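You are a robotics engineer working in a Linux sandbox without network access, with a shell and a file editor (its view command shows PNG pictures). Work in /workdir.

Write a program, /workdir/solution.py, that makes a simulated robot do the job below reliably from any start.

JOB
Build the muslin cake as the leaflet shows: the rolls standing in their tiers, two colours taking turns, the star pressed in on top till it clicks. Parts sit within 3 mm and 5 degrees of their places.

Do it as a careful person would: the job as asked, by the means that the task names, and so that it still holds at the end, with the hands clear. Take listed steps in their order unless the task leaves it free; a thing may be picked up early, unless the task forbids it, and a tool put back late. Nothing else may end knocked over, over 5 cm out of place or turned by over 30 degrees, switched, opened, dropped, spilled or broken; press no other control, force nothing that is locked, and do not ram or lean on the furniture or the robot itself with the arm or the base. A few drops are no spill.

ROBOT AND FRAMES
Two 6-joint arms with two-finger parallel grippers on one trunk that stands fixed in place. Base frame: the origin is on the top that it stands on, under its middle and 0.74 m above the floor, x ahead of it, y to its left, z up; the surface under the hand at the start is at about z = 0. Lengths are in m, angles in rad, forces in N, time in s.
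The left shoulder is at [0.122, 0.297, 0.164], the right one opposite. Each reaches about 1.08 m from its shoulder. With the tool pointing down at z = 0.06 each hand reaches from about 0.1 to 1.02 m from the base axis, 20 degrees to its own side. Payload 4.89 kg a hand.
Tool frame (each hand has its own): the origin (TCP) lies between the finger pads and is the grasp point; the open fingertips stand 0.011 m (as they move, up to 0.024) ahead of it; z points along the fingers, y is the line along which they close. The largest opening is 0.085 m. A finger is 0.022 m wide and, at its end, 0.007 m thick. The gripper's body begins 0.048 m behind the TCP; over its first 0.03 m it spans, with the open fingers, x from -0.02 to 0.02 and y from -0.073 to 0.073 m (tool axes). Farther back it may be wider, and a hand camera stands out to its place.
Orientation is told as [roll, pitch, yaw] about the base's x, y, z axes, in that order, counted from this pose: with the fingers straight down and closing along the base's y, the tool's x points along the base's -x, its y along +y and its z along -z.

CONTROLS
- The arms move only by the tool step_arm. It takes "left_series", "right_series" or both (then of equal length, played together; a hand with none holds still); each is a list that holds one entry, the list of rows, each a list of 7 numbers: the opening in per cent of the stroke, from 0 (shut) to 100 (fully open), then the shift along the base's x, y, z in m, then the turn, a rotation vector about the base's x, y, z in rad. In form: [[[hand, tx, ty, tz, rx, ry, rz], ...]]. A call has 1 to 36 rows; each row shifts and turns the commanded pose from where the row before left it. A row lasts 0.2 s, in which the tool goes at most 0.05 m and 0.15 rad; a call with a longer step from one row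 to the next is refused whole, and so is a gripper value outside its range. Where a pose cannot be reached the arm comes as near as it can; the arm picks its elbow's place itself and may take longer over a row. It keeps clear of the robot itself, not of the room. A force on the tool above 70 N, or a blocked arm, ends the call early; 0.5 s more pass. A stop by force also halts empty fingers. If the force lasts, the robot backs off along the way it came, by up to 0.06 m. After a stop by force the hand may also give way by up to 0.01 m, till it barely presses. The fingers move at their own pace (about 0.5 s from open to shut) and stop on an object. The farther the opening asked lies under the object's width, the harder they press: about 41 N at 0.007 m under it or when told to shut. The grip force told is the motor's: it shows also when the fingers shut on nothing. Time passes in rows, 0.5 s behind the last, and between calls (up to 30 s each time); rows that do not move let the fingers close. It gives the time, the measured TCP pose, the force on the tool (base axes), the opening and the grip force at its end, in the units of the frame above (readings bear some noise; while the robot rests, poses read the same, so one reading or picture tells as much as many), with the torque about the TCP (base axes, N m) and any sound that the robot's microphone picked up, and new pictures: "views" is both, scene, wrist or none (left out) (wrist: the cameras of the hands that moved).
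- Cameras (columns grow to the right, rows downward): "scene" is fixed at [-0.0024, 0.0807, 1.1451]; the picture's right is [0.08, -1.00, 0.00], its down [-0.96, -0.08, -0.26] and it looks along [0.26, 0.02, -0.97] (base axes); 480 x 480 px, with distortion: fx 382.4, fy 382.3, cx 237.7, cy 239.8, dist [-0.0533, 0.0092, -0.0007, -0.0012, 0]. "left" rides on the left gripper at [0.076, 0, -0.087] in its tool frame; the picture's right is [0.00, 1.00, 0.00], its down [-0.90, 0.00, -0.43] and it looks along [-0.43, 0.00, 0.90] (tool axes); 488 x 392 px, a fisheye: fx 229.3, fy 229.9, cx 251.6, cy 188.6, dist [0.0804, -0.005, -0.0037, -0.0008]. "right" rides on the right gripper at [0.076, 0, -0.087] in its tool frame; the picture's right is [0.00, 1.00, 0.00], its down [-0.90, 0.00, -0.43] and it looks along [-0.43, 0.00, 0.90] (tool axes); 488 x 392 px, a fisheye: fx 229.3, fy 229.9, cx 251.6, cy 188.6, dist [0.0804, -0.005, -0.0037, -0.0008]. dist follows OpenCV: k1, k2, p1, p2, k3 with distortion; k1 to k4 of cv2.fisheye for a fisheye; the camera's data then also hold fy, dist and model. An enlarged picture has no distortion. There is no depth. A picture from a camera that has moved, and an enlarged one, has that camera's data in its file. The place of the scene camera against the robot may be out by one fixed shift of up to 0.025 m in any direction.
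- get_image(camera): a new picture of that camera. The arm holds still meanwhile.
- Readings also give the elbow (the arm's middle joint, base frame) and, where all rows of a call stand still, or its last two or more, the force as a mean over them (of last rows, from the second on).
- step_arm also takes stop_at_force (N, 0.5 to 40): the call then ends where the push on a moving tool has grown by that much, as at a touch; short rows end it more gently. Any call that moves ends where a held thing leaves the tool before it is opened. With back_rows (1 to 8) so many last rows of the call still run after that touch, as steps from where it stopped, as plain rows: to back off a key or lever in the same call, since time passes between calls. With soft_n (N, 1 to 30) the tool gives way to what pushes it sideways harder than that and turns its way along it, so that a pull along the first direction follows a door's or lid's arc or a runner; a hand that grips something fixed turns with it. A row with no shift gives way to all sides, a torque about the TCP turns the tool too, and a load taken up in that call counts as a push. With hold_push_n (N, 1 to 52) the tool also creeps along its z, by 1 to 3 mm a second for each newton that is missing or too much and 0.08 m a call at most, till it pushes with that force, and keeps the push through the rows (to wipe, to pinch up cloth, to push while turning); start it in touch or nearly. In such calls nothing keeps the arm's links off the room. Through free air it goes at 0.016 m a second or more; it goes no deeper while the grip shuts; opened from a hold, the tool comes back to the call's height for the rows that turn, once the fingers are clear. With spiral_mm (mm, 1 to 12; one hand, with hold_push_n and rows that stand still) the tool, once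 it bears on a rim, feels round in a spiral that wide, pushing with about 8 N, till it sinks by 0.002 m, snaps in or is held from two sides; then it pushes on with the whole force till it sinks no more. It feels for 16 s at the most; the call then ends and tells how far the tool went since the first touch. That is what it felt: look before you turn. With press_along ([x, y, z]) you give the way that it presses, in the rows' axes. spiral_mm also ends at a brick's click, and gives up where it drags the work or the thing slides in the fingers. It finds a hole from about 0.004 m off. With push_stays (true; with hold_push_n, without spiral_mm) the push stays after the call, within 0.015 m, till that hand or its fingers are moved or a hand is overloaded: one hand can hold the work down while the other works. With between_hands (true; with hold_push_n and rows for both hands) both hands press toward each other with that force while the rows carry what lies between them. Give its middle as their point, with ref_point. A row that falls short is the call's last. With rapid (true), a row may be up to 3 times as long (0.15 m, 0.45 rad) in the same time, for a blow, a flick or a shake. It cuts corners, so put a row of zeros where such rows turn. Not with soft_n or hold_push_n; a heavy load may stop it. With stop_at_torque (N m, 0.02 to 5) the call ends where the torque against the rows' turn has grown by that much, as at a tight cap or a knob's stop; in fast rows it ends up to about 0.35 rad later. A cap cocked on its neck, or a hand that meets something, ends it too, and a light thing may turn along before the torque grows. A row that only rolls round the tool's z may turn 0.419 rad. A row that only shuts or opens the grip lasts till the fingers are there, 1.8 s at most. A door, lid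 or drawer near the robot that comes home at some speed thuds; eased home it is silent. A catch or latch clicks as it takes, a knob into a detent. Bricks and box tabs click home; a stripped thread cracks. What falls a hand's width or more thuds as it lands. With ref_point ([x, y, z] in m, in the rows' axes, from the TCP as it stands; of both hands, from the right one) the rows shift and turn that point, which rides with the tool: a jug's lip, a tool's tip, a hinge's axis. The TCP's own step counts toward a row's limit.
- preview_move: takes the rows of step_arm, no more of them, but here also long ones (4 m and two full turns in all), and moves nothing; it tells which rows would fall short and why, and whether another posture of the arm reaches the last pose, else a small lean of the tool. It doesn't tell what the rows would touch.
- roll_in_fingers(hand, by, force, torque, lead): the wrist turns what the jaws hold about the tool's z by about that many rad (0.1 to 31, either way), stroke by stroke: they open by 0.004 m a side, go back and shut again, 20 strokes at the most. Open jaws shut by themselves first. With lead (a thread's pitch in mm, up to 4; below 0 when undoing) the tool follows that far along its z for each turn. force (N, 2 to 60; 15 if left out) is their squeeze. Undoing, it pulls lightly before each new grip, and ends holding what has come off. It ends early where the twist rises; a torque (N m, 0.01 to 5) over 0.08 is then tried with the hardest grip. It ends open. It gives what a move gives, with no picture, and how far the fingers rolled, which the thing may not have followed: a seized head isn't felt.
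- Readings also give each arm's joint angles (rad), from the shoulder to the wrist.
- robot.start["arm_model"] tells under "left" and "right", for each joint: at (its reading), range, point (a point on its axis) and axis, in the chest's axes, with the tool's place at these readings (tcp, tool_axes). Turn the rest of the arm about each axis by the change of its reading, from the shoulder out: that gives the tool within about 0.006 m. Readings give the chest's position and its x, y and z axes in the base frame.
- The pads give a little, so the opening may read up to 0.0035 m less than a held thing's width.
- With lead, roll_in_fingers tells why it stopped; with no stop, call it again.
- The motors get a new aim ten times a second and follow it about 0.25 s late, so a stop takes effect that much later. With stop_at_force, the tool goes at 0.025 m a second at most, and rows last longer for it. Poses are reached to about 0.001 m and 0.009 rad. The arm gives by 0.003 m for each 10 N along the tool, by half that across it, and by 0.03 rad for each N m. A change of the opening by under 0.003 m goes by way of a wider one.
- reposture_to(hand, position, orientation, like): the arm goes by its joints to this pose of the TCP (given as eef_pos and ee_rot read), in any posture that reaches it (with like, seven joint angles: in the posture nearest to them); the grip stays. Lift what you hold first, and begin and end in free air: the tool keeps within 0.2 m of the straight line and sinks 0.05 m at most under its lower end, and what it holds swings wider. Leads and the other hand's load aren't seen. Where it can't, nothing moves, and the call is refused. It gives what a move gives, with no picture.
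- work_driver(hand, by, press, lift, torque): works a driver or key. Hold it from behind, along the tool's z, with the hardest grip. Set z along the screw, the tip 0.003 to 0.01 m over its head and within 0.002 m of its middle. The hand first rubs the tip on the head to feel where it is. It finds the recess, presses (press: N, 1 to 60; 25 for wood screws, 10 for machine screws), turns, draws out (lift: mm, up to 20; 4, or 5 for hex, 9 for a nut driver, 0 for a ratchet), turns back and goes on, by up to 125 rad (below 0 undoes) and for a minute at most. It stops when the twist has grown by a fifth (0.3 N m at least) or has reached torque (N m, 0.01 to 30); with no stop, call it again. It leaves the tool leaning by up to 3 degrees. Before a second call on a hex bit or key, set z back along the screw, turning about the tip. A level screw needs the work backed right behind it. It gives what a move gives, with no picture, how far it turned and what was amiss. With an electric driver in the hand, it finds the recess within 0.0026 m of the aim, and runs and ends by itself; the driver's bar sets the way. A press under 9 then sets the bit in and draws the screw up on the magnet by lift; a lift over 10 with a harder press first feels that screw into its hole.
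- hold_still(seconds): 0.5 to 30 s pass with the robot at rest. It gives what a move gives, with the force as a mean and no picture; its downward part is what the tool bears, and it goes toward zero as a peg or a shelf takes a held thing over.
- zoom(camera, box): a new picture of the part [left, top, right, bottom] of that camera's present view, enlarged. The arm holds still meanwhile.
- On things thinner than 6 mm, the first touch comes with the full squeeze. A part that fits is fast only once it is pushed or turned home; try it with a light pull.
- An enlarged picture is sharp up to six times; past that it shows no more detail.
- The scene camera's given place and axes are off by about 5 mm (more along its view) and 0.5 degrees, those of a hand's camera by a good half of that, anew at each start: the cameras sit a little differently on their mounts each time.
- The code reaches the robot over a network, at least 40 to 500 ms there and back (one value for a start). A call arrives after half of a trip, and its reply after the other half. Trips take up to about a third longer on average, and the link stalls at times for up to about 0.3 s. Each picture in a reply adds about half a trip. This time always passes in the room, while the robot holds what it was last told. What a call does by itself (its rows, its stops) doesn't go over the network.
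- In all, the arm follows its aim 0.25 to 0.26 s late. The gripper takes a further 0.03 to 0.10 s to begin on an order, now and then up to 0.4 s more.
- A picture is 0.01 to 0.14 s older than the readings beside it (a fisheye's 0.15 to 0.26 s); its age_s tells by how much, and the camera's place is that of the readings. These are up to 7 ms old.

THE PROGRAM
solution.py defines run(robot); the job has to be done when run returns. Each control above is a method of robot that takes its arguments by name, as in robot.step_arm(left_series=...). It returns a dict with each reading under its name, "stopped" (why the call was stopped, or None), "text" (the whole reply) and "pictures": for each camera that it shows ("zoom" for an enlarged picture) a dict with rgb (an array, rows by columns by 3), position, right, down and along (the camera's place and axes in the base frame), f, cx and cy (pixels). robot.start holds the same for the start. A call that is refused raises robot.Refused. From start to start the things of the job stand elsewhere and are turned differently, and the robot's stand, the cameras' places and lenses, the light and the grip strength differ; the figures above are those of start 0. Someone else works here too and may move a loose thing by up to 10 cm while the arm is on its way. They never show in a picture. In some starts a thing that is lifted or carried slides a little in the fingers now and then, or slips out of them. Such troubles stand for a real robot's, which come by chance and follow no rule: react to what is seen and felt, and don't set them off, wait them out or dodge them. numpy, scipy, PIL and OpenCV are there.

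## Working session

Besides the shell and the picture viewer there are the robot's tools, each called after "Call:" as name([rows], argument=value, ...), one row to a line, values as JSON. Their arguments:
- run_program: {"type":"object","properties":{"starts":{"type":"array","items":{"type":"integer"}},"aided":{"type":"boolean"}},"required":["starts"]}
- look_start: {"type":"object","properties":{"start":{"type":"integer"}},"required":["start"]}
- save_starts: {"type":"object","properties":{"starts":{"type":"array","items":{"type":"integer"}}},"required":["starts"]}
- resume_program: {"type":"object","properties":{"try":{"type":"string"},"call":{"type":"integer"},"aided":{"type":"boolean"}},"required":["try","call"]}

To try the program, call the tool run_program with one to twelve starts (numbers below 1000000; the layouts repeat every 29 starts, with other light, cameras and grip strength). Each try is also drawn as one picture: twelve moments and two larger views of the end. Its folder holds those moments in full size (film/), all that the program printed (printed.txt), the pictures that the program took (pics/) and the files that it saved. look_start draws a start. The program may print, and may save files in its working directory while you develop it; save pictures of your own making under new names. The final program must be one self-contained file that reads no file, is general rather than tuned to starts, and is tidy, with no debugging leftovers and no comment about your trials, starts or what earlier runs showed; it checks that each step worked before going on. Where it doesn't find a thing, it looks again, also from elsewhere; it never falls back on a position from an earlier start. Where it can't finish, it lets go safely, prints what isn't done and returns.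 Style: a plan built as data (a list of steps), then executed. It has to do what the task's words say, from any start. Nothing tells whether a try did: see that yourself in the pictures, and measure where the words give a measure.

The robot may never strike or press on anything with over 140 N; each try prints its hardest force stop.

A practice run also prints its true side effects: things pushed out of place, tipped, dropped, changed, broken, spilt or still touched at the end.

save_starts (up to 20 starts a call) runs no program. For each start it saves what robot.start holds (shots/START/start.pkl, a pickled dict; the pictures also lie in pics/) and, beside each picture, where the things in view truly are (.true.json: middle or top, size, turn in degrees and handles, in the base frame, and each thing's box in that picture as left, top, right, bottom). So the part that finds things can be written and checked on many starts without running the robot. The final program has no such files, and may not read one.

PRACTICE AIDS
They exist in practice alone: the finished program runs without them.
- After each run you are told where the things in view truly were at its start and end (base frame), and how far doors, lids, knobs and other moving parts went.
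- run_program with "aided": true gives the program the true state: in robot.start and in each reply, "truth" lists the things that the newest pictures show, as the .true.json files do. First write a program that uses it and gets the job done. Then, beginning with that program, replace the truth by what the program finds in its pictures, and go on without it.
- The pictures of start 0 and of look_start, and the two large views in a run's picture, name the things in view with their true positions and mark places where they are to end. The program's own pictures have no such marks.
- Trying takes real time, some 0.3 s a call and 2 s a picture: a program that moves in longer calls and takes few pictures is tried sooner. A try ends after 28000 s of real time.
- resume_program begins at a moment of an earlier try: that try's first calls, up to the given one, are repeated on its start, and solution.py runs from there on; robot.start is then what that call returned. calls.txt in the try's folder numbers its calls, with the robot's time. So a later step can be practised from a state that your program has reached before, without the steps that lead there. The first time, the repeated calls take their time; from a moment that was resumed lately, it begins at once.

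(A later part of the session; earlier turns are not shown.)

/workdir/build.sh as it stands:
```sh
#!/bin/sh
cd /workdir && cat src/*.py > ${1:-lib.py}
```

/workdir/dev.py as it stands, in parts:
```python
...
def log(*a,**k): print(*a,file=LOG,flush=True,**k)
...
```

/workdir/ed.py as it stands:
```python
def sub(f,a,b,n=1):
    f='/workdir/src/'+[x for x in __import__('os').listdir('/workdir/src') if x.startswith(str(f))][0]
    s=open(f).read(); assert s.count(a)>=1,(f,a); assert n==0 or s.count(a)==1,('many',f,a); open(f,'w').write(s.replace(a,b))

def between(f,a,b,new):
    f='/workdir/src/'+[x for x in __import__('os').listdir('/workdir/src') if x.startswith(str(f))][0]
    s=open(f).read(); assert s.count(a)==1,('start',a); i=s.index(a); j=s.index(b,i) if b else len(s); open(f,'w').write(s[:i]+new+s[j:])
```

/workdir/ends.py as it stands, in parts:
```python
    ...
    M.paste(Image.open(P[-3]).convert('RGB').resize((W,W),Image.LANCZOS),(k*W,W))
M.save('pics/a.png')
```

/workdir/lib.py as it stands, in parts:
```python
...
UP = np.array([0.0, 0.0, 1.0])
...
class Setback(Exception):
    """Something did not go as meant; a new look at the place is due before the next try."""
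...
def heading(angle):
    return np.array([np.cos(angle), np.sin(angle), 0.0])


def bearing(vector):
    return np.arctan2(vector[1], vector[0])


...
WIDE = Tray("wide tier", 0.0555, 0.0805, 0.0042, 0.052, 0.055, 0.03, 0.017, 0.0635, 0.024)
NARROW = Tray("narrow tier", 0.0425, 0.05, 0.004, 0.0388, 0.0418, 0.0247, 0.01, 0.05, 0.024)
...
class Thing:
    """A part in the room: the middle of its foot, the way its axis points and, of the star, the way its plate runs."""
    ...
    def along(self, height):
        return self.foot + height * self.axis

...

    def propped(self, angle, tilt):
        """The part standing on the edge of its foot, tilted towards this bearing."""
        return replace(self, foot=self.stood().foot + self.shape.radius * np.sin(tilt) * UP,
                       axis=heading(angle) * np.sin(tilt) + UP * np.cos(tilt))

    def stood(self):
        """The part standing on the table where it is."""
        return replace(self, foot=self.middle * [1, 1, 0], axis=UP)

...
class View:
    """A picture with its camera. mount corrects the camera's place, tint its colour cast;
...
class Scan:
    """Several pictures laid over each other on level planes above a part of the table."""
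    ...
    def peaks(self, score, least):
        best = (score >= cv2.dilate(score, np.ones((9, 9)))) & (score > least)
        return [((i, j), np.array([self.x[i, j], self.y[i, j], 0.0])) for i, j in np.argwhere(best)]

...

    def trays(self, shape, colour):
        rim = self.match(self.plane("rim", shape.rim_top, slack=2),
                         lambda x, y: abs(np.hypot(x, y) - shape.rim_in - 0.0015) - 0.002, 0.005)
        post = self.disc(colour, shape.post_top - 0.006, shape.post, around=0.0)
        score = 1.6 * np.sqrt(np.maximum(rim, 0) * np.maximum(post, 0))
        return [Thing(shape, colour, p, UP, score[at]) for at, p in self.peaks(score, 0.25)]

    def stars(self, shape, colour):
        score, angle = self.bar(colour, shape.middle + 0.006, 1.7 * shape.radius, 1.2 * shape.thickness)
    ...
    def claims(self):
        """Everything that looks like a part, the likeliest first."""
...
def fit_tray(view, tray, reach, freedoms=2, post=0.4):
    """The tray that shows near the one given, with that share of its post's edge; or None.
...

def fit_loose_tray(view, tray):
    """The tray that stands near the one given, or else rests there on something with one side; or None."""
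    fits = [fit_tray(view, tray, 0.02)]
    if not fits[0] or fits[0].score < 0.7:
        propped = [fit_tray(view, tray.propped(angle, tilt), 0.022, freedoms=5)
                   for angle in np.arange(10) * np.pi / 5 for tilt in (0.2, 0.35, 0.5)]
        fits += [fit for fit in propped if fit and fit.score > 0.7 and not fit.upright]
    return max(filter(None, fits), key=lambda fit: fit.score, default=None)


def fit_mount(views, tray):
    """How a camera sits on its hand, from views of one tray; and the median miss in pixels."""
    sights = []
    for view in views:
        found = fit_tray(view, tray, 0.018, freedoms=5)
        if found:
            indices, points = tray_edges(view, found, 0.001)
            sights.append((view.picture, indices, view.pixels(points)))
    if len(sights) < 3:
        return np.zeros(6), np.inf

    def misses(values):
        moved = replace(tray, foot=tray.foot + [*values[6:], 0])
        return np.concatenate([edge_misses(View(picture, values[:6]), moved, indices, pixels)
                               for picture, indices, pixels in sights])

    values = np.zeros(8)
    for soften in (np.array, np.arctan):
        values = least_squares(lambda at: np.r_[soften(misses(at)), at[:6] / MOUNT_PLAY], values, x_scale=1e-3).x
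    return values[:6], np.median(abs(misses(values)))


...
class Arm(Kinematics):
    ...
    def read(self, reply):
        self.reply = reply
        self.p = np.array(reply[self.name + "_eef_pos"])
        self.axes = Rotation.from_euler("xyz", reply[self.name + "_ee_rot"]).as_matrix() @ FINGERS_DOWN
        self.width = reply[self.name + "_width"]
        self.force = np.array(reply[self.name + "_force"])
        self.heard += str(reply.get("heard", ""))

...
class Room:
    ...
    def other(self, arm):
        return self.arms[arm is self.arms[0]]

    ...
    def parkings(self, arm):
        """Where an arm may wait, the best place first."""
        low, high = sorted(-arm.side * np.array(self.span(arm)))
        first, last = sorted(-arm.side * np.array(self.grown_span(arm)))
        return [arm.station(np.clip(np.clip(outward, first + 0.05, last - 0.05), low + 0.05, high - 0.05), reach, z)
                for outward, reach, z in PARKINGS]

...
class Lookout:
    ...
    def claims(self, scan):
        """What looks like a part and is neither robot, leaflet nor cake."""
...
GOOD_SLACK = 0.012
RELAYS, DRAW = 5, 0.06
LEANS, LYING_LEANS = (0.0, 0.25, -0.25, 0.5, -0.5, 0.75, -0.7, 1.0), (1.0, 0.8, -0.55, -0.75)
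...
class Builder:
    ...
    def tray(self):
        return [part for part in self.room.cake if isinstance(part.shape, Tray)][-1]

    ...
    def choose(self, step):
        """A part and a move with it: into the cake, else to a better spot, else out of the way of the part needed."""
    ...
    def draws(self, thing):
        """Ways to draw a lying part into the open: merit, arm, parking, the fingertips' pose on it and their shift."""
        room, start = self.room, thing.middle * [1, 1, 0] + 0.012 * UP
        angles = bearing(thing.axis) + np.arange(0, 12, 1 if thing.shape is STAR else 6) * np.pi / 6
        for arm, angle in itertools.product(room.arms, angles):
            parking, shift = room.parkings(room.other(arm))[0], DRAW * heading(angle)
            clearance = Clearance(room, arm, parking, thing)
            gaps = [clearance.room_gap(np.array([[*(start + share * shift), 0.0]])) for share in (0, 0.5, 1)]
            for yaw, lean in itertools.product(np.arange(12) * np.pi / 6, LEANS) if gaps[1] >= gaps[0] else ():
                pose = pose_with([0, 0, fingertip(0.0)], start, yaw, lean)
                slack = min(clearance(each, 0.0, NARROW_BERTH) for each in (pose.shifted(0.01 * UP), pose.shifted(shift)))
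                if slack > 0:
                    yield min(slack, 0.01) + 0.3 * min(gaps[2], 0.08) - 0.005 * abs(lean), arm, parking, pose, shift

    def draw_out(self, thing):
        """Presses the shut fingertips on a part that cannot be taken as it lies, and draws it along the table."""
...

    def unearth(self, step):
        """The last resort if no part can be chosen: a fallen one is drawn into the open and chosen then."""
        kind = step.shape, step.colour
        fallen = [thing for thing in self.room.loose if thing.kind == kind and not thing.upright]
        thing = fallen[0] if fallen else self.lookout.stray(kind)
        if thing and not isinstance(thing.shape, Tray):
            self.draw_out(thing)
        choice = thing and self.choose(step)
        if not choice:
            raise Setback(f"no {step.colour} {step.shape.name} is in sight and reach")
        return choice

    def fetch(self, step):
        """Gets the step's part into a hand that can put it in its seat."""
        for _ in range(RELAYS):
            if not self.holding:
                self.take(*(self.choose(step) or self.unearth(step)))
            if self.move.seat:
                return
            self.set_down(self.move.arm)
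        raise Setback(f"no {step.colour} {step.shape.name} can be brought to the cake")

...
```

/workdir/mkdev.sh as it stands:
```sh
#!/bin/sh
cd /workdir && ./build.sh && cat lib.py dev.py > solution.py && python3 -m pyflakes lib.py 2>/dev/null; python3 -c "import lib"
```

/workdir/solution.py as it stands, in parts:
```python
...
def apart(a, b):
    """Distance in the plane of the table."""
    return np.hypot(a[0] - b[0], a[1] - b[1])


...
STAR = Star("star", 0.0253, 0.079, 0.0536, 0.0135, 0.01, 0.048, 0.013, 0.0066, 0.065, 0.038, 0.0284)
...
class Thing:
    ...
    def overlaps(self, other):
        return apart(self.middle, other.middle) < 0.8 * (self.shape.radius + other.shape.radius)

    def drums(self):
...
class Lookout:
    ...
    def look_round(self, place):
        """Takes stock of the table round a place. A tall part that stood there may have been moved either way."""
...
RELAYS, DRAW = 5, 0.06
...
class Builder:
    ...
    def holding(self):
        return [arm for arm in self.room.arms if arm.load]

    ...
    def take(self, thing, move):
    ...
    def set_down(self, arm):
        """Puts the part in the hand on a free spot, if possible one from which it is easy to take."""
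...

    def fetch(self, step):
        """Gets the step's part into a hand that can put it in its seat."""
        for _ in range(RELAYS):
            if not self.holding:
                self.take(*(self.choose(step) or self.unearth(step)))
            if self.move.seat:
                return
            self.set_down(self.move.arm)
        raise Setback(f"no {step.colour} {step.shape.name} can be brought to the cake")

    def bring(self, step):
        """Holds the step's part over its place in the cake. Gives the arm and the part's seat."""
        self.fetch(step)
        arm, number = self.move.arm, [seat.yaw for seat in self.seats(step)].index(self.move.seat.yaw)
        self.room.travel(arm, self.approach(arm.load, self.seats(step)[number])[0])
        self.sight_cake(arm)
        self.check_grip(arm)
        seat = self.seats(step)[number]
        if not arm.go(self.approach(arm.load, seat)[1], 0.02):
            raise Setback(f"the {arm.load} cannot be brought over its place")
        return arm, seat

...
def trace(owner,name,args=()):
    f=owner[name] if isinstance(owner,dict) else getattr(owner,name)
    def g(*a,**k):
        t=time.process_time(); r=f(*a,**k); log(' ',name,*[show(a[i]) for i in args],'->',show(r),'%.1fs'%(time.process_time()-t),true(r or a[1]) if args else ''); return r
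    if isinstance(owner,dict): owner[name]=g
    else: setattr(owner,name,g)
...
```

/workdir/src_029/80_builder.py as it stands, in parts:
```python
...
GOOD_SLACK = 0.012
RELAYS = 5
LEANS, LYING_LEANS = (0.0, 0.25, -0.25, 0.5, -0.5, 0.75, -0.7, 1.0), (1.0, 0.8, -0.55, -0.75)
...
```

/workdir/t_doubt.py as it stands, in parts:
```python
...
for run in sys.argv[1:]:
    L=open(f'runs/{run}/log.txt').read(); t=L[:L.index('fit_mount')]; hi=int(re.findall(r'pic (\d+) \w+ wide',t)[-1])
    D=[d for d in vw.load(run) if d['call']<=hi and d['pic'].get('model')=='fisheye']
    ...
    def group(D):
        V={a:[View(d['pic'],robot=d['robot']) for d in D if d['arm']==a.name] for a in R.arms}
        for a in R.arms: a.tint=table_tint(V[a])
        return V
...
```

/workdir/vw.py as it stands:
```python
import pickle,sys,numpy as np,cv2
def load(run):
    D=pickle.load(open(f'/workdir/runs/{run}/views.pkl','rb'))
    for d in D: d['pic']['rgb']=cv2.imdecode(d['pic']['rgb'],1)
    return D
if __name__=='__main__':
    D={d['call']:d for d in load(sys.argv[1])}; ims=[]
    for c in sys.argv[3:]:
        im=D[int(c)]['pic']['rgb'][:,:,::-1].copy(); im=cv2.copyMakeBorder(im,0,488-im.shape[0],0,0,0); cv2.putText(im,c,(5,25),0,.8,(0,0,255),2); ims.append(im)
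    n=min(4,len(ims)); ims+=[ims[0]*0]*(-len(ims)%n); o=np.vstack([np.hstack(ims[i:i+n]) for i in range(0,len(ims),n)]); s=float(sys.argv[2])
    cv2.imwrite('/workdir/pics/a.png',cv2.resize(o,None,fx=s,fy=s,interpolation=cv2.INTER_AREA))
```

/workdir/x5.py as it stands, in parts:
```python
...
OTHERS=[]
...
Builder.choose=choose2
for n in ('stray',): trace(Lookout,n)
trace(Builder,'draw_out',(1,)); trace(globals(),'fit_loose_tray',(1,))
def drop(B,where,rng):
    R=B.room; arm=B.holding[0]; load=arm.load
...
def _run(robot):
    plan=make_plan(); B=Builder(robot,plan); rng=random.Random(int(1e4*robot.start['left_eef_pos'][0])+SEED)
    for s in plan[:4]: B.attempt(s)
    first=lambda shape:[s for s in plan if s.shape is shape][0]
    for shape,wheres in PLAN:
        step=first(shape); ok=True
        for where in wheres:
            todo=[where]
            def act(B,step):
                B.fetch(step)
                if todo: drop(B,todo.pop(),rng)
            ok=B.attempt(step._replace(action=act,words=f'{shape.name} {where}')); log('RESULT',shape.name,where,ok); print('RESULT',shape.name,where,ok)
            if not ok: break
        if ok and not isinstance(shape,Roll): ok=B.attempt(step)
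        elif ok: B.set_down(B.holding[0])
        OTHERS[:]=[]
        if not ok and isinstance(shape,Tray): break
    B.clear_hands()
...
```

```bash
cd /workdir && cat > dp.py <<'E'
# dp.py RUN:pattern:nth ... -> first wide picture after that log line, side by side
import sys,re,vw,cv2,numpy as np
ims=[]
for a in sys.argv[1:]:
    run,pat,n=a.split(':'); t=open(f'runs/{run}/log.txt').read(); t=t[t.index(pat):]
    c=int(re.findall(r'pic (\d+)',t)[int(n)]); d=[d for d in vw.load(run) if d['call']==c][0]
    im=d['pic']['rgb'][:,:,::-1].copy()
    im=cv2.resize(im[20:240,134:354] if d['pic'].get('model')=='fisheye' else im,(330,330),interpolation=cv2.INTER_CUBIC); cv2.putText(im,f'{run[-2:]}/{c}',(5,22),0,.7,(0,0,255),2); ims.append(im)
n=min(4,len(ims)); ims+=[ims[0]*0]*(-len(ims)%n)
cv2.imwrite('pics/a.png',np.vstack([np.hstack(ims[i:i+n]) for i in range(0,len(ims),n)]))
E
python3 dp.py 030_start64:DROPPED:0 030_start69:DROPPED:0 030_start73:DROPPED:0 030_start71:DROPPED:0 030_start59:DROPPED:0 "030_start61:DROPPED:0" "030_start61:DROPPED board:0" "030_start61:DROPPED roll <narrow:0"; grep -v ' mv \| pic ' runs/030_start61/log.txt | grep -A40 DROPPED | cut -c1-200 | head -70
```

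```text
!! DROPPED roll <wide tier [240.4, -39.7, 124.8] ax[0.1, 0.0] s1.36>
!! SETBACK ('dropped on roll', array([ 0.24044622, -0.03971688,  0.12479671]))
  fit_roll <green face cloth [222.5, -80.0, 0.0] ax[0.0, 0.0] s0.74> -> None 0.0s 
  fit_lying_roll <green face cloth [193.5, -80.0, 16.5] ax[57.3, 0.0] s0.74> -> None 0.4s 
  fit_lying_roll <green face cloth [193.5, -80.0, 16.5] ax[57.3, 0.0] s0.74> -> None 0.4s 
  fit_lying_roll <green face cloth [193.5, -80.0, 16.5] ax[57.3, 0.0] s0.74> -> None 0.4s 
  fit_roll <green face cloth [262.5, -732.5, 0.0] ax[0.0, 0.0] s0.22> -> None 0.0s 
  fit_lying_roll <green face cloth [272.4, -759.8, 16.5] ax[-19.6, 53.8] s0.22> -> None 0.4s 
  fit_lying_roll <green face cloth [272.4, -759.8, 16.5] ax[-19.6, 53.8] s0.22> -> None 0.4s 
  fit_lying_roll <green face cloth [272.4, -759.8, 16.5] ax[-19.6, 53.8] s0.22> -> None 0.4s 
  choose -> None 0.2s 
  stray -> None 0.0s 
!! SETBACK ('no wood wide tier is in sight and reach',)
    preview right hand would fall short: row 5, 6, 7 (row 5: the arm would meet the robot's body; short by 0.033 m and 0.035 rad; another posture of the arm reaches the last pose)
  fit_roll <green face cloth [375.0, -730.0, 0.0] ax[0.0, 0.0] s0.16> -> None 0.0s 
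  fit_roll <green face cloth [262.5, -730.0, 0.0] ax[0.0, 0.0] s0.22> -> None 0.0s 
  fit_roll <green face cloth [-82.5, -1045.0, 0.0] ax[0.0, 0.0] s0.20> -> None 0.0s 
  fit_lying_roll <green face cloth [375.0, -759.0, 16.5] ax[0.0, 57.3] s0.16> -> None 0.5s 
  fit_lying_roll <green face cloth [375.0, -759.0, 16.5] ax[0.0, 57.3] s0.16> -> None 0.5s 
  fit_lying_roll <green face cloth [375.0, -759.0, 16.5] ax[0.0, 57.3] s0.16> -> None 0.7s 
  fit_lying_roll <green face cloth [272.4, -757.3, 16.5] ax[-19.6, 53.8] s0.22> -> None 0.5s 
  fit_lying_roll <green face cloth [272.4, -757.3, 16.5] ax[-19.6, 53.8] s0.22> -> None 0.5s 
  fit_lying_roll <green face cloth [272.4, -757.3, 16.5] ax[-19.6, 53.8] s0.22> -> None 0.5s 
  fit_lying_roll <green face cloth [-111.5, -1045.0, 16.5] ax[57.3, 0.0] s0.20> -> None 0.5s 
  fit_lying_roll <green face cloth [-111.5, -1045.0, 16.5] ax[57.3, 0.0] s0.20> -> None 0.6s 
  fit_lying_roll <green face cloth [-111.5, -1045.0, 16.5] ax[57.3, 0.0] s0.20> -> None 0.5s 
  choose -> None 0.2s 
  stray -> None 0.0s 
!! SETBACK ('no wood wide tier is in sight and reach',)
    preview right hand would fall short: row 1 (row 1: joint 3 at its end (1 is at the shoulder); short by 0.008 m and 0.0 rad; another posture of the arm reaches the last pose)
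  fit_tray <wide tier [252.5, -32.5, 0.0] ax[0.0, 0.0] s0.34> -> None 0.1s 
  fit_tray <wide tier [252.5, -32.5, 11.0] ax[11.4, 0.0] s0.34> -> None 0.3s 
  fit_tray <wide tier [252.5, -32.5, 19.0] ax[19.6, 0.0] s0.34> -> None 0.2s 
  fit_tray <wide tier [252.5, -32.5, 26.6] ax[27.5, 0.0] s0.34> -> None 0.2s 
  fit_tray <wide tier [252.5, -32.5, 11.0] ax[9.2, 6.7] s0.34> -> None 0.2s 
  fit_tray <wide tier [252.5, -32.5, 19.0] ax[15.9, 11.5] s0.34> -> None 0.1s 
  fit_tray <wide tier [252.5, -32.5, 26.6] ax[22.2, 16.1] s0.34> -> <wide tier [241.0, -38.8, 43.3] ax[12.2, 20.7] s0.95> 0.1s 
  fit_tray <wide tier [252.5, -32.5, 11.0] ax[3.5, 10.8] s0.34> -> None 0.1s 
  fit_tray <wide tier [252.5, -32.5, 19.0] ax[6.1, 18.7] s0.34> -> None 0.2s 
  fit_tray <wide tier [252.5, -32.5, 26.6] ax[8.5, 26.1] s0.34> -> <wide tier [241.0, -38.8, 43.3] ax[12.2, 20.6] s0.95> 0.1s 
  fit_tray <wide tier [252.5, -32.5, 11.0] ax[-3.5, 10.8] s0.34> -> None 0.2s 
--
!! DROPPED board <yellow face cloth [229.1, 123.1, 64.7] ax[0.2, 0.2] s0.91>
!! SETBACK ('dropped on board', array([0.22913412, 0.12307256, 0.06470895]))
  fit_roll <yellow face cloth [286.0, 69.4, 104.7] ax[0.0, 0.0] s0.00> -> None 0.0s 
  fit_roll <yellow face cloth [286.0, 69.4, 104.7] ax[0.0, 0.0] s0.00> -> None 0.0s 
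  fit_roll <yellow face cloth [286.0, 69.4, 104.7] ax[0.0, 0.0] s0.00> -> None 0.0s 
  fit_roll <yellow face cloth [206.6, 135.6, 0.0] ax[0.0, 0.0] s0.67> -> None 0.0s 
  fit_roll <yellow face cloth [199.1, 138.1, 0.0] ax[0.0, 0.0] s0.52> -> None 0.0s 
  fit_lying_roll <yellow face cloth [231.7, 121.1, 16.5] ax[-49.6, 28.6] s0.67> -> None 0.4s 
  fit_lying_roll <yellow face cloth [231.7, 121.1, 16.5] ax[-49.6, 28.6] s0.67> -> None 0.4s 
  fit_lying_roll <yellow face cloth [231.7, 121.1, 16.5] ax[-49.6, 28.6] s0.67> -> None 0.4s 
  fit_lying_roll <yellow face cloth [170.1, 138.1, 16.5] ax[57.3, 0.0] s0.52> -> None 0.4s 
  fit_lying_roll <yellow face cloth [170.1, 138.1, 16.5] ax[57.3, 0.0] s0.52> -> None 0.5s 
  fit_lying_roll <yellow face cloth [170.1, 138.1, 16.5] ax[57.3, 0.0] s0.52> -> None 0.4s 
    preview right hand would fall short: row 5, 6, 7 (row 5: the arm would meet the robot's body; short by 0.037 m and 0.035 rad; another posture of the arm reaches the last pose)
  fit_roll <green face cloth [237.5, -82.5, 0.0] ax[0.0, 0.0] s0.64> -> <green face cloth [226.6, -76.3, 0.0] ax[0.0, 0.0] s0.93> 0.0s 
  fit_roll <yellow face cloth [207.5, 132.5, 0.0] ax[0.0, 0.0] s0.49> -> None 0.0s 
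  fit_lying_roll <yellow face cloth [232.6, 118.0, 16.5] ax[-49.6, 28.6] s0.49> -> None 0.4s 
  fit_lying_roll <yellow face cloth [232.6, 118.0, 16.5] ax[-49.6, 28.6] s0.49> -> None 0.5s 
  fit_lying_roll <yellow face cloth [232.6, 118.0, 16.5] ax[-49.6, 28.6] s0.49> -> None 0.5s 
  choose -> None 0.1s 
  stray -> <yellow face cloth [233.7, 118.4, 16.5] ax[-49.6, 28.6] s0.67> 0.4s 
!! SETBACK ('the yellow face cloth lies out of reach',)
  fit_roll <yellow face cloth [207.5, 135.0, 0.0] ax[0.0, 0.0] s0.54> -> None 0.0s 
  fit_lying_roll <yellow face cloth [232.6, 120.5, 16.5] ax[-49.6, 28.6] s0.54> -> None 0.4s 
  fit_lying_roll <yellow face cloth [232.6, 120.5, 16.5] ax[-49.6, 28.6] s0.54> -> None 0.4s 
  fit_lying_roll <yellow face cloth [232.6, 120.5, 16.5] ax[-49.6, 28.6] s0.54> -> None 0.4s 
  choose -> None 0.1s 
  stray -> <yellow face cloth [234.0, 117.9, 16.5] ax[-49.6, 28.6] s0.67> 0.4s 
```

View /workdir/pics/a.png

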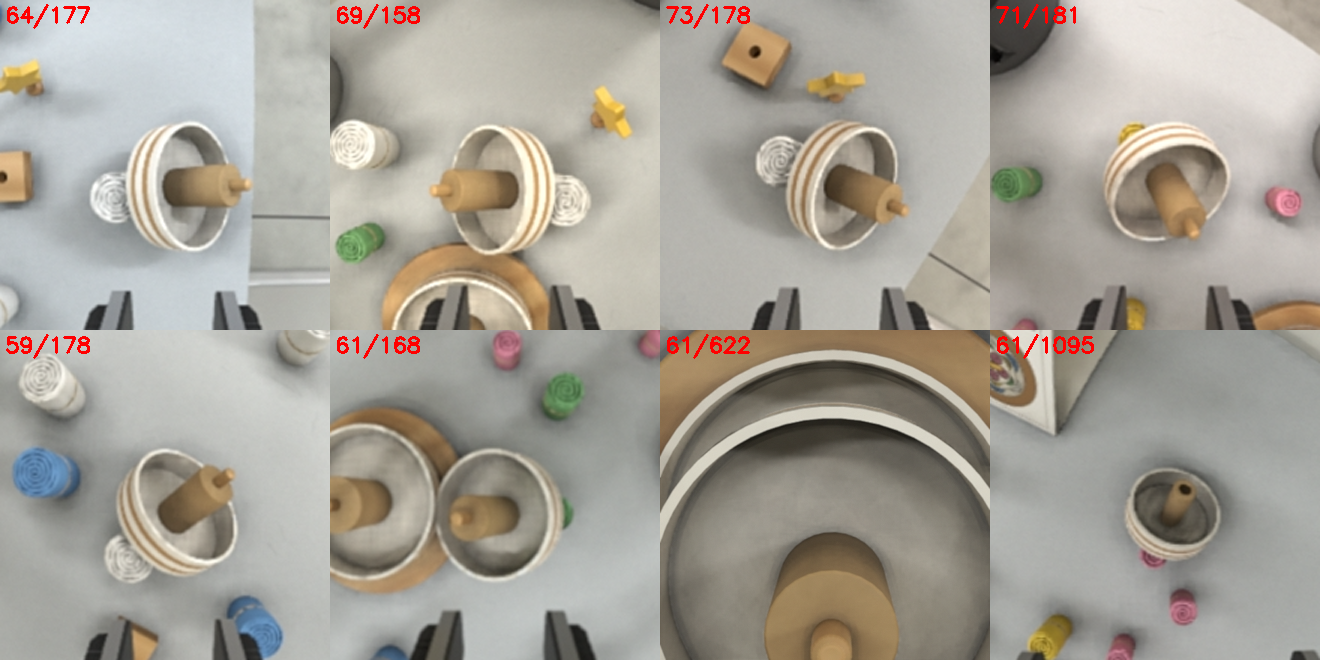

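```bash
cd /workdir && python3 - <<'E'
from ed import sub, between
between(15,'    def propped(','    def stood(','''    def propped(self, angle, tilt):
        """The tray standing on the edge of its floor, tilted towards this bearing."""
        axis = heading(angle) * np.sin(tilt) + UP * np.cos(tilt)
        foot = self.along(self.shape.rim_top) - self.shape.rim_top * axis
        return replace(self, foot=foot * [1, 1, 0] + self.shape.radius * np.sin(tilt) * UP, axis=axis)

''')
between(40,'def fit_loose_tray','def fit_mount','''def fit_loose_tray(view, tray):
    """The tray that stands near the one given, or else rests there on something with one side; or None."""
    found = fit_tray(view, tray, 0.02)
    for tilt, angle in itertools.product((0.2, 0.35, 0.5, 0.65, 0.8, 0.95), np.arange(14) * np.pi / 7):
        if found and found.score > 0.7:
            break
        propped = fit_tray(view, tray.propped(angle, tilt), 0.024, freedoms=5)
        if propped and propped.score > 0.7 and not propped.upright:
            found = propped
    return found


''')
sub(30,'''        return [Thing(shape, colour, p, UP, score[at]) for at, p in self.peaks(score, 0.25)]

    def stars''','''        found = [Thing(shape, colour, p, UP, score[at]) for at, p in self.peaks(score, 0.25)]
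        return found + [Thing(shape, colour, p, UP, 0.25 * post[at]) for at, p in self.peaks(post, 0.6)]

    def stars''')
sub(30,'''    def trays(self, shape, colour):
''','''    def trays(self, shape, colour):
        """Rims with a post in the middle; less likely, posts alone, as of a tilted tray."""
''')
sub(80,'''        for arm, angle in itertools.product(room.arms, angles):
            parking, shift = room.parkings(room.other(arm))[0], DRAW * heading(angle)
''','''        for arm, angle, length in itertools.product(room.arms, angles, (0.06, 0.03)):
            parking, shift = room.parkings(room.other(arm))[0], length * heading(angle)
''')
sub(80,'RELAYS, DRAW = 5, 0.06','RELAYS = 5')
between(80,'    def unearth(','    def fetch(','''    def unearth(self, step):
        """The last resort if no part can be chosen: one that shows by its colour alone, or one drawn into the open."""
        room, kind = self.room, (step.shape, step.colour)
        stray = self.lookout.stray(kind)
        room.loose += [stray] * bool(stray)
        choice = stray and step.tier and self.choose(step)
        fallen = [thing for thing in room.loose if thing.kind == kind and not thing.upright]
        if fallen and not choice and not isinstance(step.shape, Tray):
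            self.draw_out(fallen[0])
            choice = self.choose(step)
        if not choice:
            raise Setback(f"no {step.colour} {step.shape.name} is in sight and reach")
        return choice

''')
E
./build.sh; cat > t_post.py <<'E'
import vw,re,sys
from lib import *
for run,pat in [(f'030_start{s}','DROPPED') for s in (64,69,73,71,59,61)]+[('030_start61','DROPPED roll <narrow')]:
    t=open(f'runs/{run}/log.txt').read(); t=t[t.index(pat):]; place=np.array(eval(re.search(r'\[.*?\]',t).group()))/1e3*[1,1,0]
    cs=[int(c) for c in re.findall(r'pic (\d+) \w+ wide',t)[:4]]; D={d['call']:d for d in vw.load(run)}
    V=[View(D[c]['pic'],D[c]['mount'],D[c]['tint'],D[c]['robot']) for c in cs]
    shape=NARROW if 'narrow' in pat else WIDE
    S=Scan(V,place-.16,place+.16); print(run,place.round(3),[(c.foot[:2].round(3).tolist(),round(float(c.score),2)) for c in S.claims() if c.shape is shape])
E
python3 t_post.py
```

```text
030_start64 [0.463 0.598 0.   ] [([0.471, 0.605], 0.52), ([0.476, 0.633], 0.28), ([0.463, 0.62], 0.24), ([0.456, 0.445], 0.21)]
030_start69 [0.207 0.139 0.   ] [([0.207, 0.129], 0.56), ([0.312, 0.036], 0.26), ([0.2, 0.119], 0.24), ([0.232, 0.026], 0.21)]
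030_start73 [0.521 0.454 0.   ] [([0.524, 0.462], 0.47), ([0.526, 0.489], 0.33), ([0.516, 0.479], 0.24), ([0.464, 0.334], 0.22)]
030_start71 [ 0.135 -0.158  0.   ] [([0.137, -0.155], 0.72), ([0.145, -0.145], 0.24), ([0.242, -0.0], 0.21)]
030_start59 [0.301 0.793 0.   ] [([0.276, 0.803], 0.52), ([0.296, 0.798], 0.47), ([0.281, 0.801], 0.24), ([0.436, 0.816], 0.2)]
030_start61 [ 0.24 -0.04  0.  ] [([0.255, -0.027], 0.47), ([0.303, 0.073], 0.3), ([0.325, 0.055], 0.27), ([0.245, -0.032], 0.23)]
030_start61 [ 0.55  -0.292  0.   ] [([0.56, -0.292], 0.79), ([0.568, -0.292], 0.24), ([0.393, -0.452], 0.23)]
```

```bash
cd /workdir && python3 - <<'E'
from ed import sub, between
sub(30,'''        found = [Thing(shape, colour, p, UP, score[at]) for at, p in self.peaks(score, 0.25)]
        return found + [Thing(shape, colour, p, UP, 0.25 * post[at]) for at, p in self.peaks(post, 0.6)]

    def stars''','''        return [Thing(shape, colour, p, UP, score[at]) for at, p in self.peaks(score, 0.25)]

    def stars''')
sub(30,'''        """Rims with a post in the middle; less likely, posts alone, as of a tilted tray."""
''','')
sub(15,'''        return apart(self.middle, other.middle) < 0.8 * (self.shape.radius + other.shape.radius)
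''','''        """Whether it cannot be here if the other is there. A tray may have fallen on a roll."""
        may_rest = isinstance(self.shape, Tray) and isinstance(other.shape, Roll)
        return apart(self.middle, other.middle) < 0.8 * (self.shape.radius + other.shape.radius) and not may_rest
''')
between(80,'    def fetch(','    def bring(','''    def fetch(self, step):
        """Gets the step's part into a hand that can put it in its seat."""
        for _ in range(RELAYS):
            thing = None
            if not self.holding:
                thing, move = self.choose(step) or self.unearth(step)
                self.take(thing, move)
            if self.move.seat:
                return
            self.set_down(self.move.arm)
            if thing and isinstance(thing.shape, Tray) and not thing.upright:
                self.lookout.look_round(thing.middle)
        raise Setback(f"no {step.colour} {step.shape.name} can be brought to the cake")

''')
E
sed -i "s/^SEED=0/SEED=1/; s/^PLAN=.*/PLAN=[(WIDE,['roll']),(CLOTH,['board','roll']),(NARROW,['roll']),(SOCK,['board']),(STAR,['stand','stand','board','stand'])]/" x5.py
python3 - <<'E'
s=open('/workdir/x5.py').read()
s=s.replace("""            if not ok: break
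""","""            if not ok and (isinstance(shape,Tray) or shape is STAR): break
            if not ok: OTHERS[:]=[]
""").replace("        elif ok: B.set_down(B.holding[0])\n","        elif B.holding: B.set_down(B.holding[0])\n")
s=s.replace("for n in ('stray',): trace(Lookout,n)\n","for n in ('stray',): trace(Lookout,n)\n_ft=fit_tray\n").replace("trace(globals(),'fit_loose_tray',(1,))","trace(globals(),'fit_loose_tray',(1,))")
open('/workdir/x5.py','w').write(s)
E
./mkdev.sh && cat x5.py >> solution.py && python3 -c "import solution"
```

```text
(no output)
```

Call:
run_program(starts=[64,69,73,61,71,59])

```text
start 64: the program ran to its end; ended at 1180 s after 596 calls; force stops 0; side effects: none; picture: runs/031_start64/film.png
truly, at the start (base frame, m): cake board middle [0.326, 0.097, 0.059], turned -97.0 degrees; rolled muslin middle [0.511, 0.053, 0.038], turned 168.0 degrees; rolled muslin middle [0.471, 0.548, 0.038], turned -49.0 degrees; rolled muslin middle [0.51, 0.224, 0.038], turned -165.0 degrees; rolled muslin middle [0.145, 0.246, 0.038], turned -34.0 degrees; rolled muslin middle [0.269, 0.389, 0.038], turned -9.0 degrees; rolled muslin middle [0.593, 0.394, 0.038], turned 68.0 degrees; wide cake tier middle [0.346, 0.283, 0.04], turned -81.0 degrees; rolled face cloth middle [0.159, 0.076, 0.029], turned 18.0 degrees; rolled face cloth middle [0.496, -0.185, 0.029], turned -69.0 degrees; rolled face cloth middle [0.415, -0.156, 0.029], turned 9.0 degrees; rolled face cloth middle [0.104, -0.073, 0.029], turned 78.0 degrees; rolled face cloth middle [0.31, -0.083, 0.029], turned -88.0 degrees; rolled face cloth middle [0.348, -0.333, 0.029], turned -50.0 degrees; narrow cake tier middle [0.522, -0.336, 0.025], turned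 51.0 degrees; rolled sock middle [0.43, -0.231, 0.022], turned 157.0 degrees
truly, at the end (base frame, m): cake board middle [0.326, 0.097, 0.059], turned -97.0 degrees; rolled muslin middle [0.511, 0.053, 0.038], turned 168.0 degrees; rolled muslin middle [0.471, 0.548, 0.038], turned -49.0 degrees; rolled muslin middle [0.51, 0.224, 0.038], turned -165.0 degrees; rolled muslin middle [0.145, 0.246, 0.038], turned -34.0 degrees; rolled muslin middle [0.269, 0.389, 0.038], turned -9.0 degrees; rolled muslin middle [0.593, 0.394, 0.038], turned 68.0 degrees; wide cake tier middle [0.206, 0.197, 0.068], turned -170.0 degrees; rolled face cloth middle [0.159, 0.076, 0.029], turned 18.0 degrees; rolled face cloth middle [0.496, -0.185, 0.029], turned -69.0 degrees; rolled face cloth middle [0.415, -0.156, 0.029], turned 9.0 degrees; rolled face cloth middle [0.104, -0.073, 0.029], turned 78.0 degrees; rolled face cloth middle [0.31, -0.083, 0.029], turned -88.0 degrees; rolled face cloth middle [0.348, -0.333, 0.029], turned -50.0 degrees; narrow cake tier middle [0.522, -0.336, 0.025], turned 51.0 degrees; rolled sock middle [0.43, -0.231, 0.022], turned 157.0 degrees
wide tier roll: dropped on roll
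wide tier roll: no wood wide tier is in sight and reach
wide tier roll: no wood wide tier is in sight and reach
wide tier roll: no wood wide tier is in sight and reach
wide tier roll: no wood wide tier is in sight and reach
wide tier roll: no wood wide tier is in sight and reach
RESULT wide tier roll False

start 69: the program ran to its end; ended at 2521 s after 1287 calls; force stops 0; side effects: none; picture: runs/031_start69/film.png
truly, at the start (base frame, m): cake board middle [0.32, 0.02, 0.059], turned -90.0 degrees; rolled muslin middle [0.465, -0.02, 0.038], turned 162.0 degrees; rolled muslin middle [0.107, 0.044, 0.038], turned 96.0 degrees; rolled muslin middle [0.535, 0.332, 0.038], turned -66.0 degrees; rolled muslin middle [0.243, 0.174, 0.038], turned -110.0 degrees; rolled muslin middle [0.356, 0.388, 0.038], turned 75.0 degrees; rolled muslin middle [0.468, 0.15, 0.038], turned -117.0 degrees; wide cake tier middle [0.36, 0.223, 0.04], turned 85.0 degrees; rolled face cloth middle [0.086, -0.133, 0.029], turned 54.0 degrees; rolled face cloth middle [0.215, -0.158, 0.029], turned 88.0 degrees; rolled face cloth middle [0.325, -0.324, 0.029], turned -27.0 degrees; rolled face cloth middle [0.18, -0.018, 0.029], turned 69.0 degrees; rolled face cloth middle [0.088, -0.237, 0.029], turned -173.0 degrees; rolled face cloth middle [0.269, -0.222, 0.029], turned -10.0 degrees; narrow cake tier middle [0.464, -0.138, 0.025], turned -89.0 degrees; rolled sock middle [0.404, -0.261, 0.022], turned 166.0 degrees
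truly, at the end (base frame, m): cake board middle [0.32, 0.02, 0.059], turned -90.0 degrees; rolled muslin middle [0.418, -0.127, 0.038], turned 162.0 degrees; rolled muslin middle [0.107, 0.044, 0.038], turned 96.0 degrees; rolled muslin middle [0.36, 0.193, 0.038], turned -66.0 degrees; rolled muslin middle [0.243, 0.174, 0.038], turned -110.0 degrees; rolled muslin middle [0.279, 0.253, 0.038], turned 75.0 degrees; rolled muslin middle [0.469, 0.151, 0.038], turned -117.0 degrees; wide cake tier middle [0.32, 0.019, 0.141], turned -150.0 degrees; rolled face cloth middle [0.18, 0.113, 0.029], turned -116.0 degrees; rolled face cloth middle [0.34, -0.227, 0.029], turned 88.0 degrees; rolled face cloth middle [0.325, -0.324, 0.029], turned -27.0 degrees; rolled face cloth middle [0.18, -0.018, 0.029], turned 69.0 degrees; rolled face cloth middle [0.087, -0.237, 0.029], turned -173.0 degrees; rolled face cloth middle [0.259, -0.227, 0.029], turned -11.0 degrees; narrow cake tier middle [0.32, 0.019, 0.189], turned -34.0 degrees; rolled sock middle [0.404, -0.261, 0.022], turned 166.0 degrees
wide tier roll: dropped on roll
wide tier roll: the wide tier is not where it was
RESULT wide tier roll True
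face cloth board: dropped on board
RESULT face cloth board True
face cloth roll: dropped on roll
RESULT face cloth roll True
narrow tier roll: dropped on roll
narrow tier roll: no wood narrow tier is in sight and reach
RESULT narrow tier roll True
sock board: dropped on board
RESULT sock board True
star stand: dropped on stand
star stand: the star slipped out of the fingers
star stand: the star is not where it was
star stand: no gold star can be brought to the cake
star stand: no gold star can be brought to the cake
star stand: no gold star can be brought to the cake
RESULT star stand False

start 73: the program ran to its end; ended at 1456 s after 751 calls; force stops 0; side effects: none; picture: runs/031_start73/film.png
truly, at the start (base frame, m): cake board middle [0.32, -0.03, 0.059], turned -90.0 degrees; rolled muslin middle [0.32, 0.36, 0.038], turned 132.0 degrees; rolled muslin middle [0.431, 0.156, 0.038], turned 149.0 degrees; rolled muslin middle [0.272, 0.274, 0.038], turned -143.0 degrees; rolled muslin middle [0.063, 0.211, 0.038], turned 33.0 degrees; rolled muslin middle [0.215, 0.17, 0.038], turned 137.0 degrees; rolled muslin middle [0.528, 0.404, 0.038], turned 179.0 degrees; wide cake tier middle [0.586, 0.258, 0.04], turned 2.0 degrees; rolled face cloth middle [0.123, -0.24, 0.029], turned 136.0 degrees; rolled face cloth middle [0.234, -0.363, 0.029], turned -99.0 degrees; rolled face cloth middle [0.392, -0.316, 0.029], turned 121.0 degrees; rolled face cloth middle [0.279, -0.166, 0.029], turned 18.0 degrees; rolled face cloth middle [0.176, -0.371, 0.029], turned 121.0 degrees; rolled face cloth middle [0.447, -0.245, 0.029], turned -175.0 degrees; narrow cake tier middle [0.485, -0.125, 0.025], turned -95.0 degrees; rolled sock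 middle [0.137, -0.155, 0.022], turned 9.0 degrees
truly, at the end (base frame, m): cake board middle [0.32, -0.03, 0.059], turned -90.0 degrees; rolled muslin middle [0.32, 0.36, 0.038], turned 132.0 degrees; rolled muslin middle [0.431, 0.156, 0.038], turned 149.0 degrees; rolled muslin middle [0.272, 0.274, 0.038], turned -143.0 degrees; rolled muslin middle [0.063, 0.211, 0.038], turned 33.0 degrees; rolled muslin middle [0.215, 0.17, 0.038], turned 137.0 degrees; rolled muslin middle [0.528, 0.404, 0.038], turned 179.0 degrees; wide cake tier middle [0.331, -0.196, 0.067], turned 114.0 degrees; rolled face cloth middle [0.123, -0.24, 0.029], turned 136.0 degrees; rolled face cloth middle [0.234, -0.363, 0.029], turned -99.0 degrees; rolled face cloth middle [0.392, -0.316, 0.029], turned 121.0 degrees; rolled face cloth middle [0.279, -0.166, 0.029], turned 17.0 degrees; rolled face cloth middle [0.176, -0.371, 0.029], turned 121.0 degrees; rolled face cloth middle [0.447, -0.245, 0.029], turned -175.0 degrees; narrow cake tier middle [0.485, -0.125, 0.025], turned -95.0 degrees; rolled sock middle [0.137, -0.155, 0.022], turned 9.0 degrees
wide tier roll: dropped on roll
wide tier roll: no wood wide tier is in sight and reach
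wide tier roll: no wood wide tier is in sight and reach
wide tier roll: no wood wide tier is in sight and reach
wide tier roll: no wood wide tier is in sight and reach
wide tier roll: no wood wide tier is in sight and reach
RESULT wide tier roll False

start 61: the program ran to its end; ended at 3655 s after 1937 calls; force stops 0; side effects: none; picture: runs/031_start61/film.png
truly, at the start (base frame, m): cake board middle [0.32, 0.07, 0.059], turned -90.0 degrees; rolled muslin middle [0.279, 0.523, 0.038], turned -73.0 degrees; rolled muslin middle [0.285, 0.294, 0.038], turned -43.0 degrees; rolled muslin middle [0.161, 0.163, 0.038], turned -178.0 degrees; rolled muslin middle [0.309, 0.43, 0.038], turned 55.0 degrees; rolled muslin middle [0.482, 0.198, 0.038], turned -34.0 degrees; rolled muslin middle [0.204, 0.367, 0.038], turned -174.0 degrees; wide cake tier middle [0.414, 0.313, 0.04], turned 178.0 degrees; rolled face cloth middle [0.349, 0.218, 0.029], turned 94.0 degrees; rolled face cloth middle [0.31, -0.14, 0.029], turned -18.0 degrees; rolled face cloth middle [0.386, -0.245, 0.029], turned -154.0 degrees; rolled face cloth middle [0.515, 0.08, 0.029], turned -116.0 degrees; rolled face cloth middle [0.481, -0.069, 0.029], turned 51.0 degrees; rolled face cloth middle [0.22, -0.078, 0.029], turned 56.0 degrees; narrow cake tier middle [0.191, -0.25, 0.025], turned -116.0 degrees; rolled sock middle [0.405, -0.317, 0.022], turned 35.0 degrees
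truly, at the end (base frame, m): cake board middle [0.32, 0.07, 0.059], turned -90.0 degrees; rolled muslin middle [0.285, 0.294, 0.038], turned -43.0 degrees; rolled muslin middle [0.161, 0.163, 0.038], turned -178.0 degrees; rolled muslin middle [0.309, 0.43, 0.038], turned 55.0 degrees; rolled muslin middle [0.482, 0.198, 0.038], turned -34.0 degrees; rolled muslin middle [0.204, 0.367, 0.038], turned -174.0 degrees; wide cake tier middle [0.32, 0.07, 0.141], turned -152.0 degrees; rolled face cloth middle [0.437, -0.029, 0.016], turned -134.0 degrees; rolled face cloth middle [0.31, -0.139, 0.029], turned -18.0 degrees; rolled face cloth middle [0.386, -0.245, 0.029], turned -154.0 degrees; rolled face cloth middle [0.515, 0.08, 0.029], turned -116.0 degrees; rolled face cloth middle [0.38, 0.331, 0.029], turned 86.0 degrees; rolled face cloth middle [0.22, -0.078, 0.029], turned 57.0 degrees; narrow cake tier middle [0.321, 0.07, 0.189], turned -73.0 degrees; rolled sock middle [0.405, -0.317, 0.022], turned 35.0 degrees; rolled sock middle [0.324, -0.265, 0.022], turned -179.0 degrees
wide tier roll: dropped on roll
wide tier roll: no wood wide tier is in sight and reach
wide tier roll: no wood wide tier is in sight and reach
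RESULT wide tier roll True
face cloth board: the yellow face cloth is not where it was
face cloth board: dropped on board
face cloth board: the fingers did not get down to the yellow face cloth
RESULT face cloth board True
face cloth roll: dropped on roll
RESULT face cloth roll True
narrow tier roll: dropped on roll
narrow tier roll: the narrow tier is not where it was
RESULT narrow tier roll True
sock board: dropped on board
RESULT sock board True
star stand: dropped on stand
RESULT star stand True
star stand: dropped on stand
star stand: no gold star is in sight and reach
star stand: no gold star is in sight and reach
star stand: no gold star is in sight and reach
star stand: no gold star is in sight and reach
star stand: no gold star is in sight and reach
RESULT star stand False

start 71: the program ran to its end; ended at 3405 s after 1960 calls; force stops 0; side effects: none; picture: runs/031_start71/film.png
truly, at the start (base frame, m): cake board middle [0.256, 0.086, 0.059], turned 96.0 degrees; rolled muslin middle [0.191, 0.431, 0.038], turned 173.0 degrees; rolled muslin middle [0.284, 0.25, 0.038], turned 79.0 degrees; rolled muslin middle [0.21, 0.341, 0.038], turned 119.0 degrees; rolled muslin middle [0.404, 0.527, 0.038], turned 5.0 degrees; rolled muslin middle [0.186, 0.261, 0.038], turned -43.0 degrees; rolled muslin middle [0.55, 0.471, 0.038], turned -172.0 degrees; wide cake tier middle [0.436, 0.235, 0.04], turned -93.0 degrees; rolled face cloth middle [0.116, -0.2, 0.029], turned 179.0 degrees; rolled face cloth middle [0.207, -0.288, 0.029], turned 118.0 degrees; rolled face cloth middle [0.413, -0.143, 0.029], turned -98.0 degrees; rolled face cloth middle [0.526, -0.18, 0.029], turned -44.0 degrees; rolled face cloth middle [0.279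, -0.12, 0.029], turned -37.0 degrees; rolled face cloth middle [0.495, 0.134, 0.029], turned -46.0 degrees; narrow cake tier middle [0.457, -0.031, 0.025], turned 49.0 degrees; rolled sock middle [0.366, -0.218, 0.022], turned -73.0 degrees
truly, at the end (base frame, m): cake board middle [0.256, 0.086, 0.059], turned 96.0 degrees; rolled muslin middle [0.191, 0.431, 0.038], turned 173.0 degrees; rolled muslin middle [0.284, 0.25, 0.038], turned 79.0 degrees; rolled muslin middle [0.21, 0.341, 0.038], turned 119.0 degrees; rolled muslin middle [0.404, 0.527, 0.038], turned 5.0 degrees; rolled muslin middle [0.186, 0.261, 0.038], turned -43.0 degrees; rolled muslin middle [0.398, 0.199, 0.038], turned -171.0 degrees; wide cake tier middle [0.256, 0.086, 0.141], turned -180.0 degrees; rolled face cloth middle [0.116, -0.2, 0.029], turned 179.0 degrees; rolled face cloth middle [0.207, -0.288, 0.029], turned 118.0 degrees; rolled face cloth middle [0.413, -0.143, 0.029], turned -98.0 degrees; rolled face cloth middle [0.526, -0.18, 0.029], turned -44.0 degrees; rolled face cloth middle [0.302, -0.076, 0.029], turned 169.0 degrees; rolled face cloth middle [0.491, 0.134, 0.029], turned -41.0 degrees; narrow cake tier middle [0.257, 0.086, 0.189], turned 74.0 degrees; rolled sock middle [0.353, -0.265, 0.013], turned -11.0 degrees
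wide tier roll: dropped on roll
wide tier roll: the wide tier is not where it was
RESULT wide tier roll True
face cloth board: dropped on board
RESULT face cloth board True
face cloth roll: dropped on roll
RESULT face cloth roll True
narrow tier roll: dropped on roll
narrow tier roll: the narrow tier is not where it was
RESULT narrow tier roll True
sock board: dropped on board
RESULT sock board True
star stand: dropped on stand
RESULT star stand True
star stand: dropped on stand
star stand: no gold star is in sight and reach
star stand: no gold star is in sight and reach
star stand: no gold star is in sight and reach
star stand: no gold star is in sight and reach
star stand: no gold star is in sight and reach
RESULT star stand False

start 59: the program ran to its end; ended at 2370 s after 1311 calls; force stops 0; side effects: none; picture: runs/031_start59/film.png
truly, at the start (base frame, m): cake board middle [0.408, 0.482, 0.059], turned 177.0 degrees; rolled muslin middle [0.323, 0.671, 0.038], turned -68.0 degrees; rolled muslin middle [0.249, 0.636, 0.038], turned 76.0 degrees; rolled muslin middle [0.058, 0.599, 0.038], turned -120.0 degrees; rolled muslin middle [0.348, 0.777, 0.038], turned -74.0 degrees; rolled muslin middle [0.355, 0.916, 0.038], turned -20.0 degrees; rolled muslin middle [0.079, 0.814, 0.038], turned -106.0 degrees; wide cake tier middle [0.45, 0.723, 0.04], turned -91.0 degrees; rolled face cloth middle [0.344, 0.06, 0.029], turned 83.0 degrees; rolled face cloth middle [0.252, 0.152, 0.029], turned -59.0 degrees; rolled face cloth middle [0.157, 0.289, 0.029], turned 135.0 degrees; rolled face cloth middle [0.257, 0.515, 0.029], turned -15.0 degrees; rolled face cloth middle [0.148, 0.172, 0.029], turned 10.0 degrees; rolled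 face cloth middle [0.519, 0.142, 0.029], turned -142.0 degrees; narrow cake tier middle [0.432, 0.282, 0.025], turned -94.0 degrees; rolled sock middle [0.267, 0.007, 0.022], turned 162.0 degrees
truly, at the end (base frame, m): cake board middle [0.408, 0.482, 0.059], turned 177.0 degrees; rolled muslin middle [0.323, 0.671, 0.038], turned -68.0 degrees; rolled muslin middle [0.249, 0.636, 0.038], turned 76.0 degrees; rolled muslin middle [0.058, 0.599, 0.038], turned -120.0 degrees; rolled muslin middle [0.348, 0.777, 0.038], turned -74.0 degrees; rolled muslin middle [0.355, 0.916, 0.038], turned -20.0 degrees; rolled muslin middle [0.079, 0.814, 0.038], turned -106.0 degrees; wide cake tier middle [0.407, 0.482, 0.141], turned 16.0 degrees; rolled face cloth middle [0.319, 0.339, 0.029], turned 90.0 degrees; rolled face cloth middle [0.252, 0.152, 0.029], turned -59.0 degrees; rolled face cloth middle [0.157, 0.289, 0.029], turned 135.0 degrees; rolled face cloth middle [0.257, 0.515, 0.029], turned -15.0 degrees; rolled face cloth middle [0.535, 0.503, 0.028], turned 1.0 degrees; rolled face cloth middle [0.519, 0.142, 0.029], turned -142.0 degrees; narrow cake tier middle [0.256, 0.343, 0.049], turned -137.0 degrees; rolled sock middle [0.267, 0.007, 0.022], turned 162.0 degrees
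wide tier roll: dropped on roll
wide tier roll: the wide tier is not where it was
RESULT wide tier roll True
face cloth board: dropped on board
face cloth board: the yellow face cloth lies out of reach
face cloth board: the yellow face cloth lies out of reach
face cloth board: the yellow face cloth lies out of reach
face cloth board: the yellow face cloth lies out of reach
face cloth board: the yellow face cloth lies out of reach
RESULT face cloth board False
face cloth roll: dropped on roll
RESULT face cloth roll True
narrow tier roll: dropped on roll
narrow tier roll: the narrow tier is not where it was
narrow tier roll: no wood narrow tier is in sight and reach
narrow tier roll: the narrow tier is not where it was
narrow tier roll: the narrow tier is not where it was
narrow tier roll: the narrow tier is not where it was
RESULT narrow tier roll False
```

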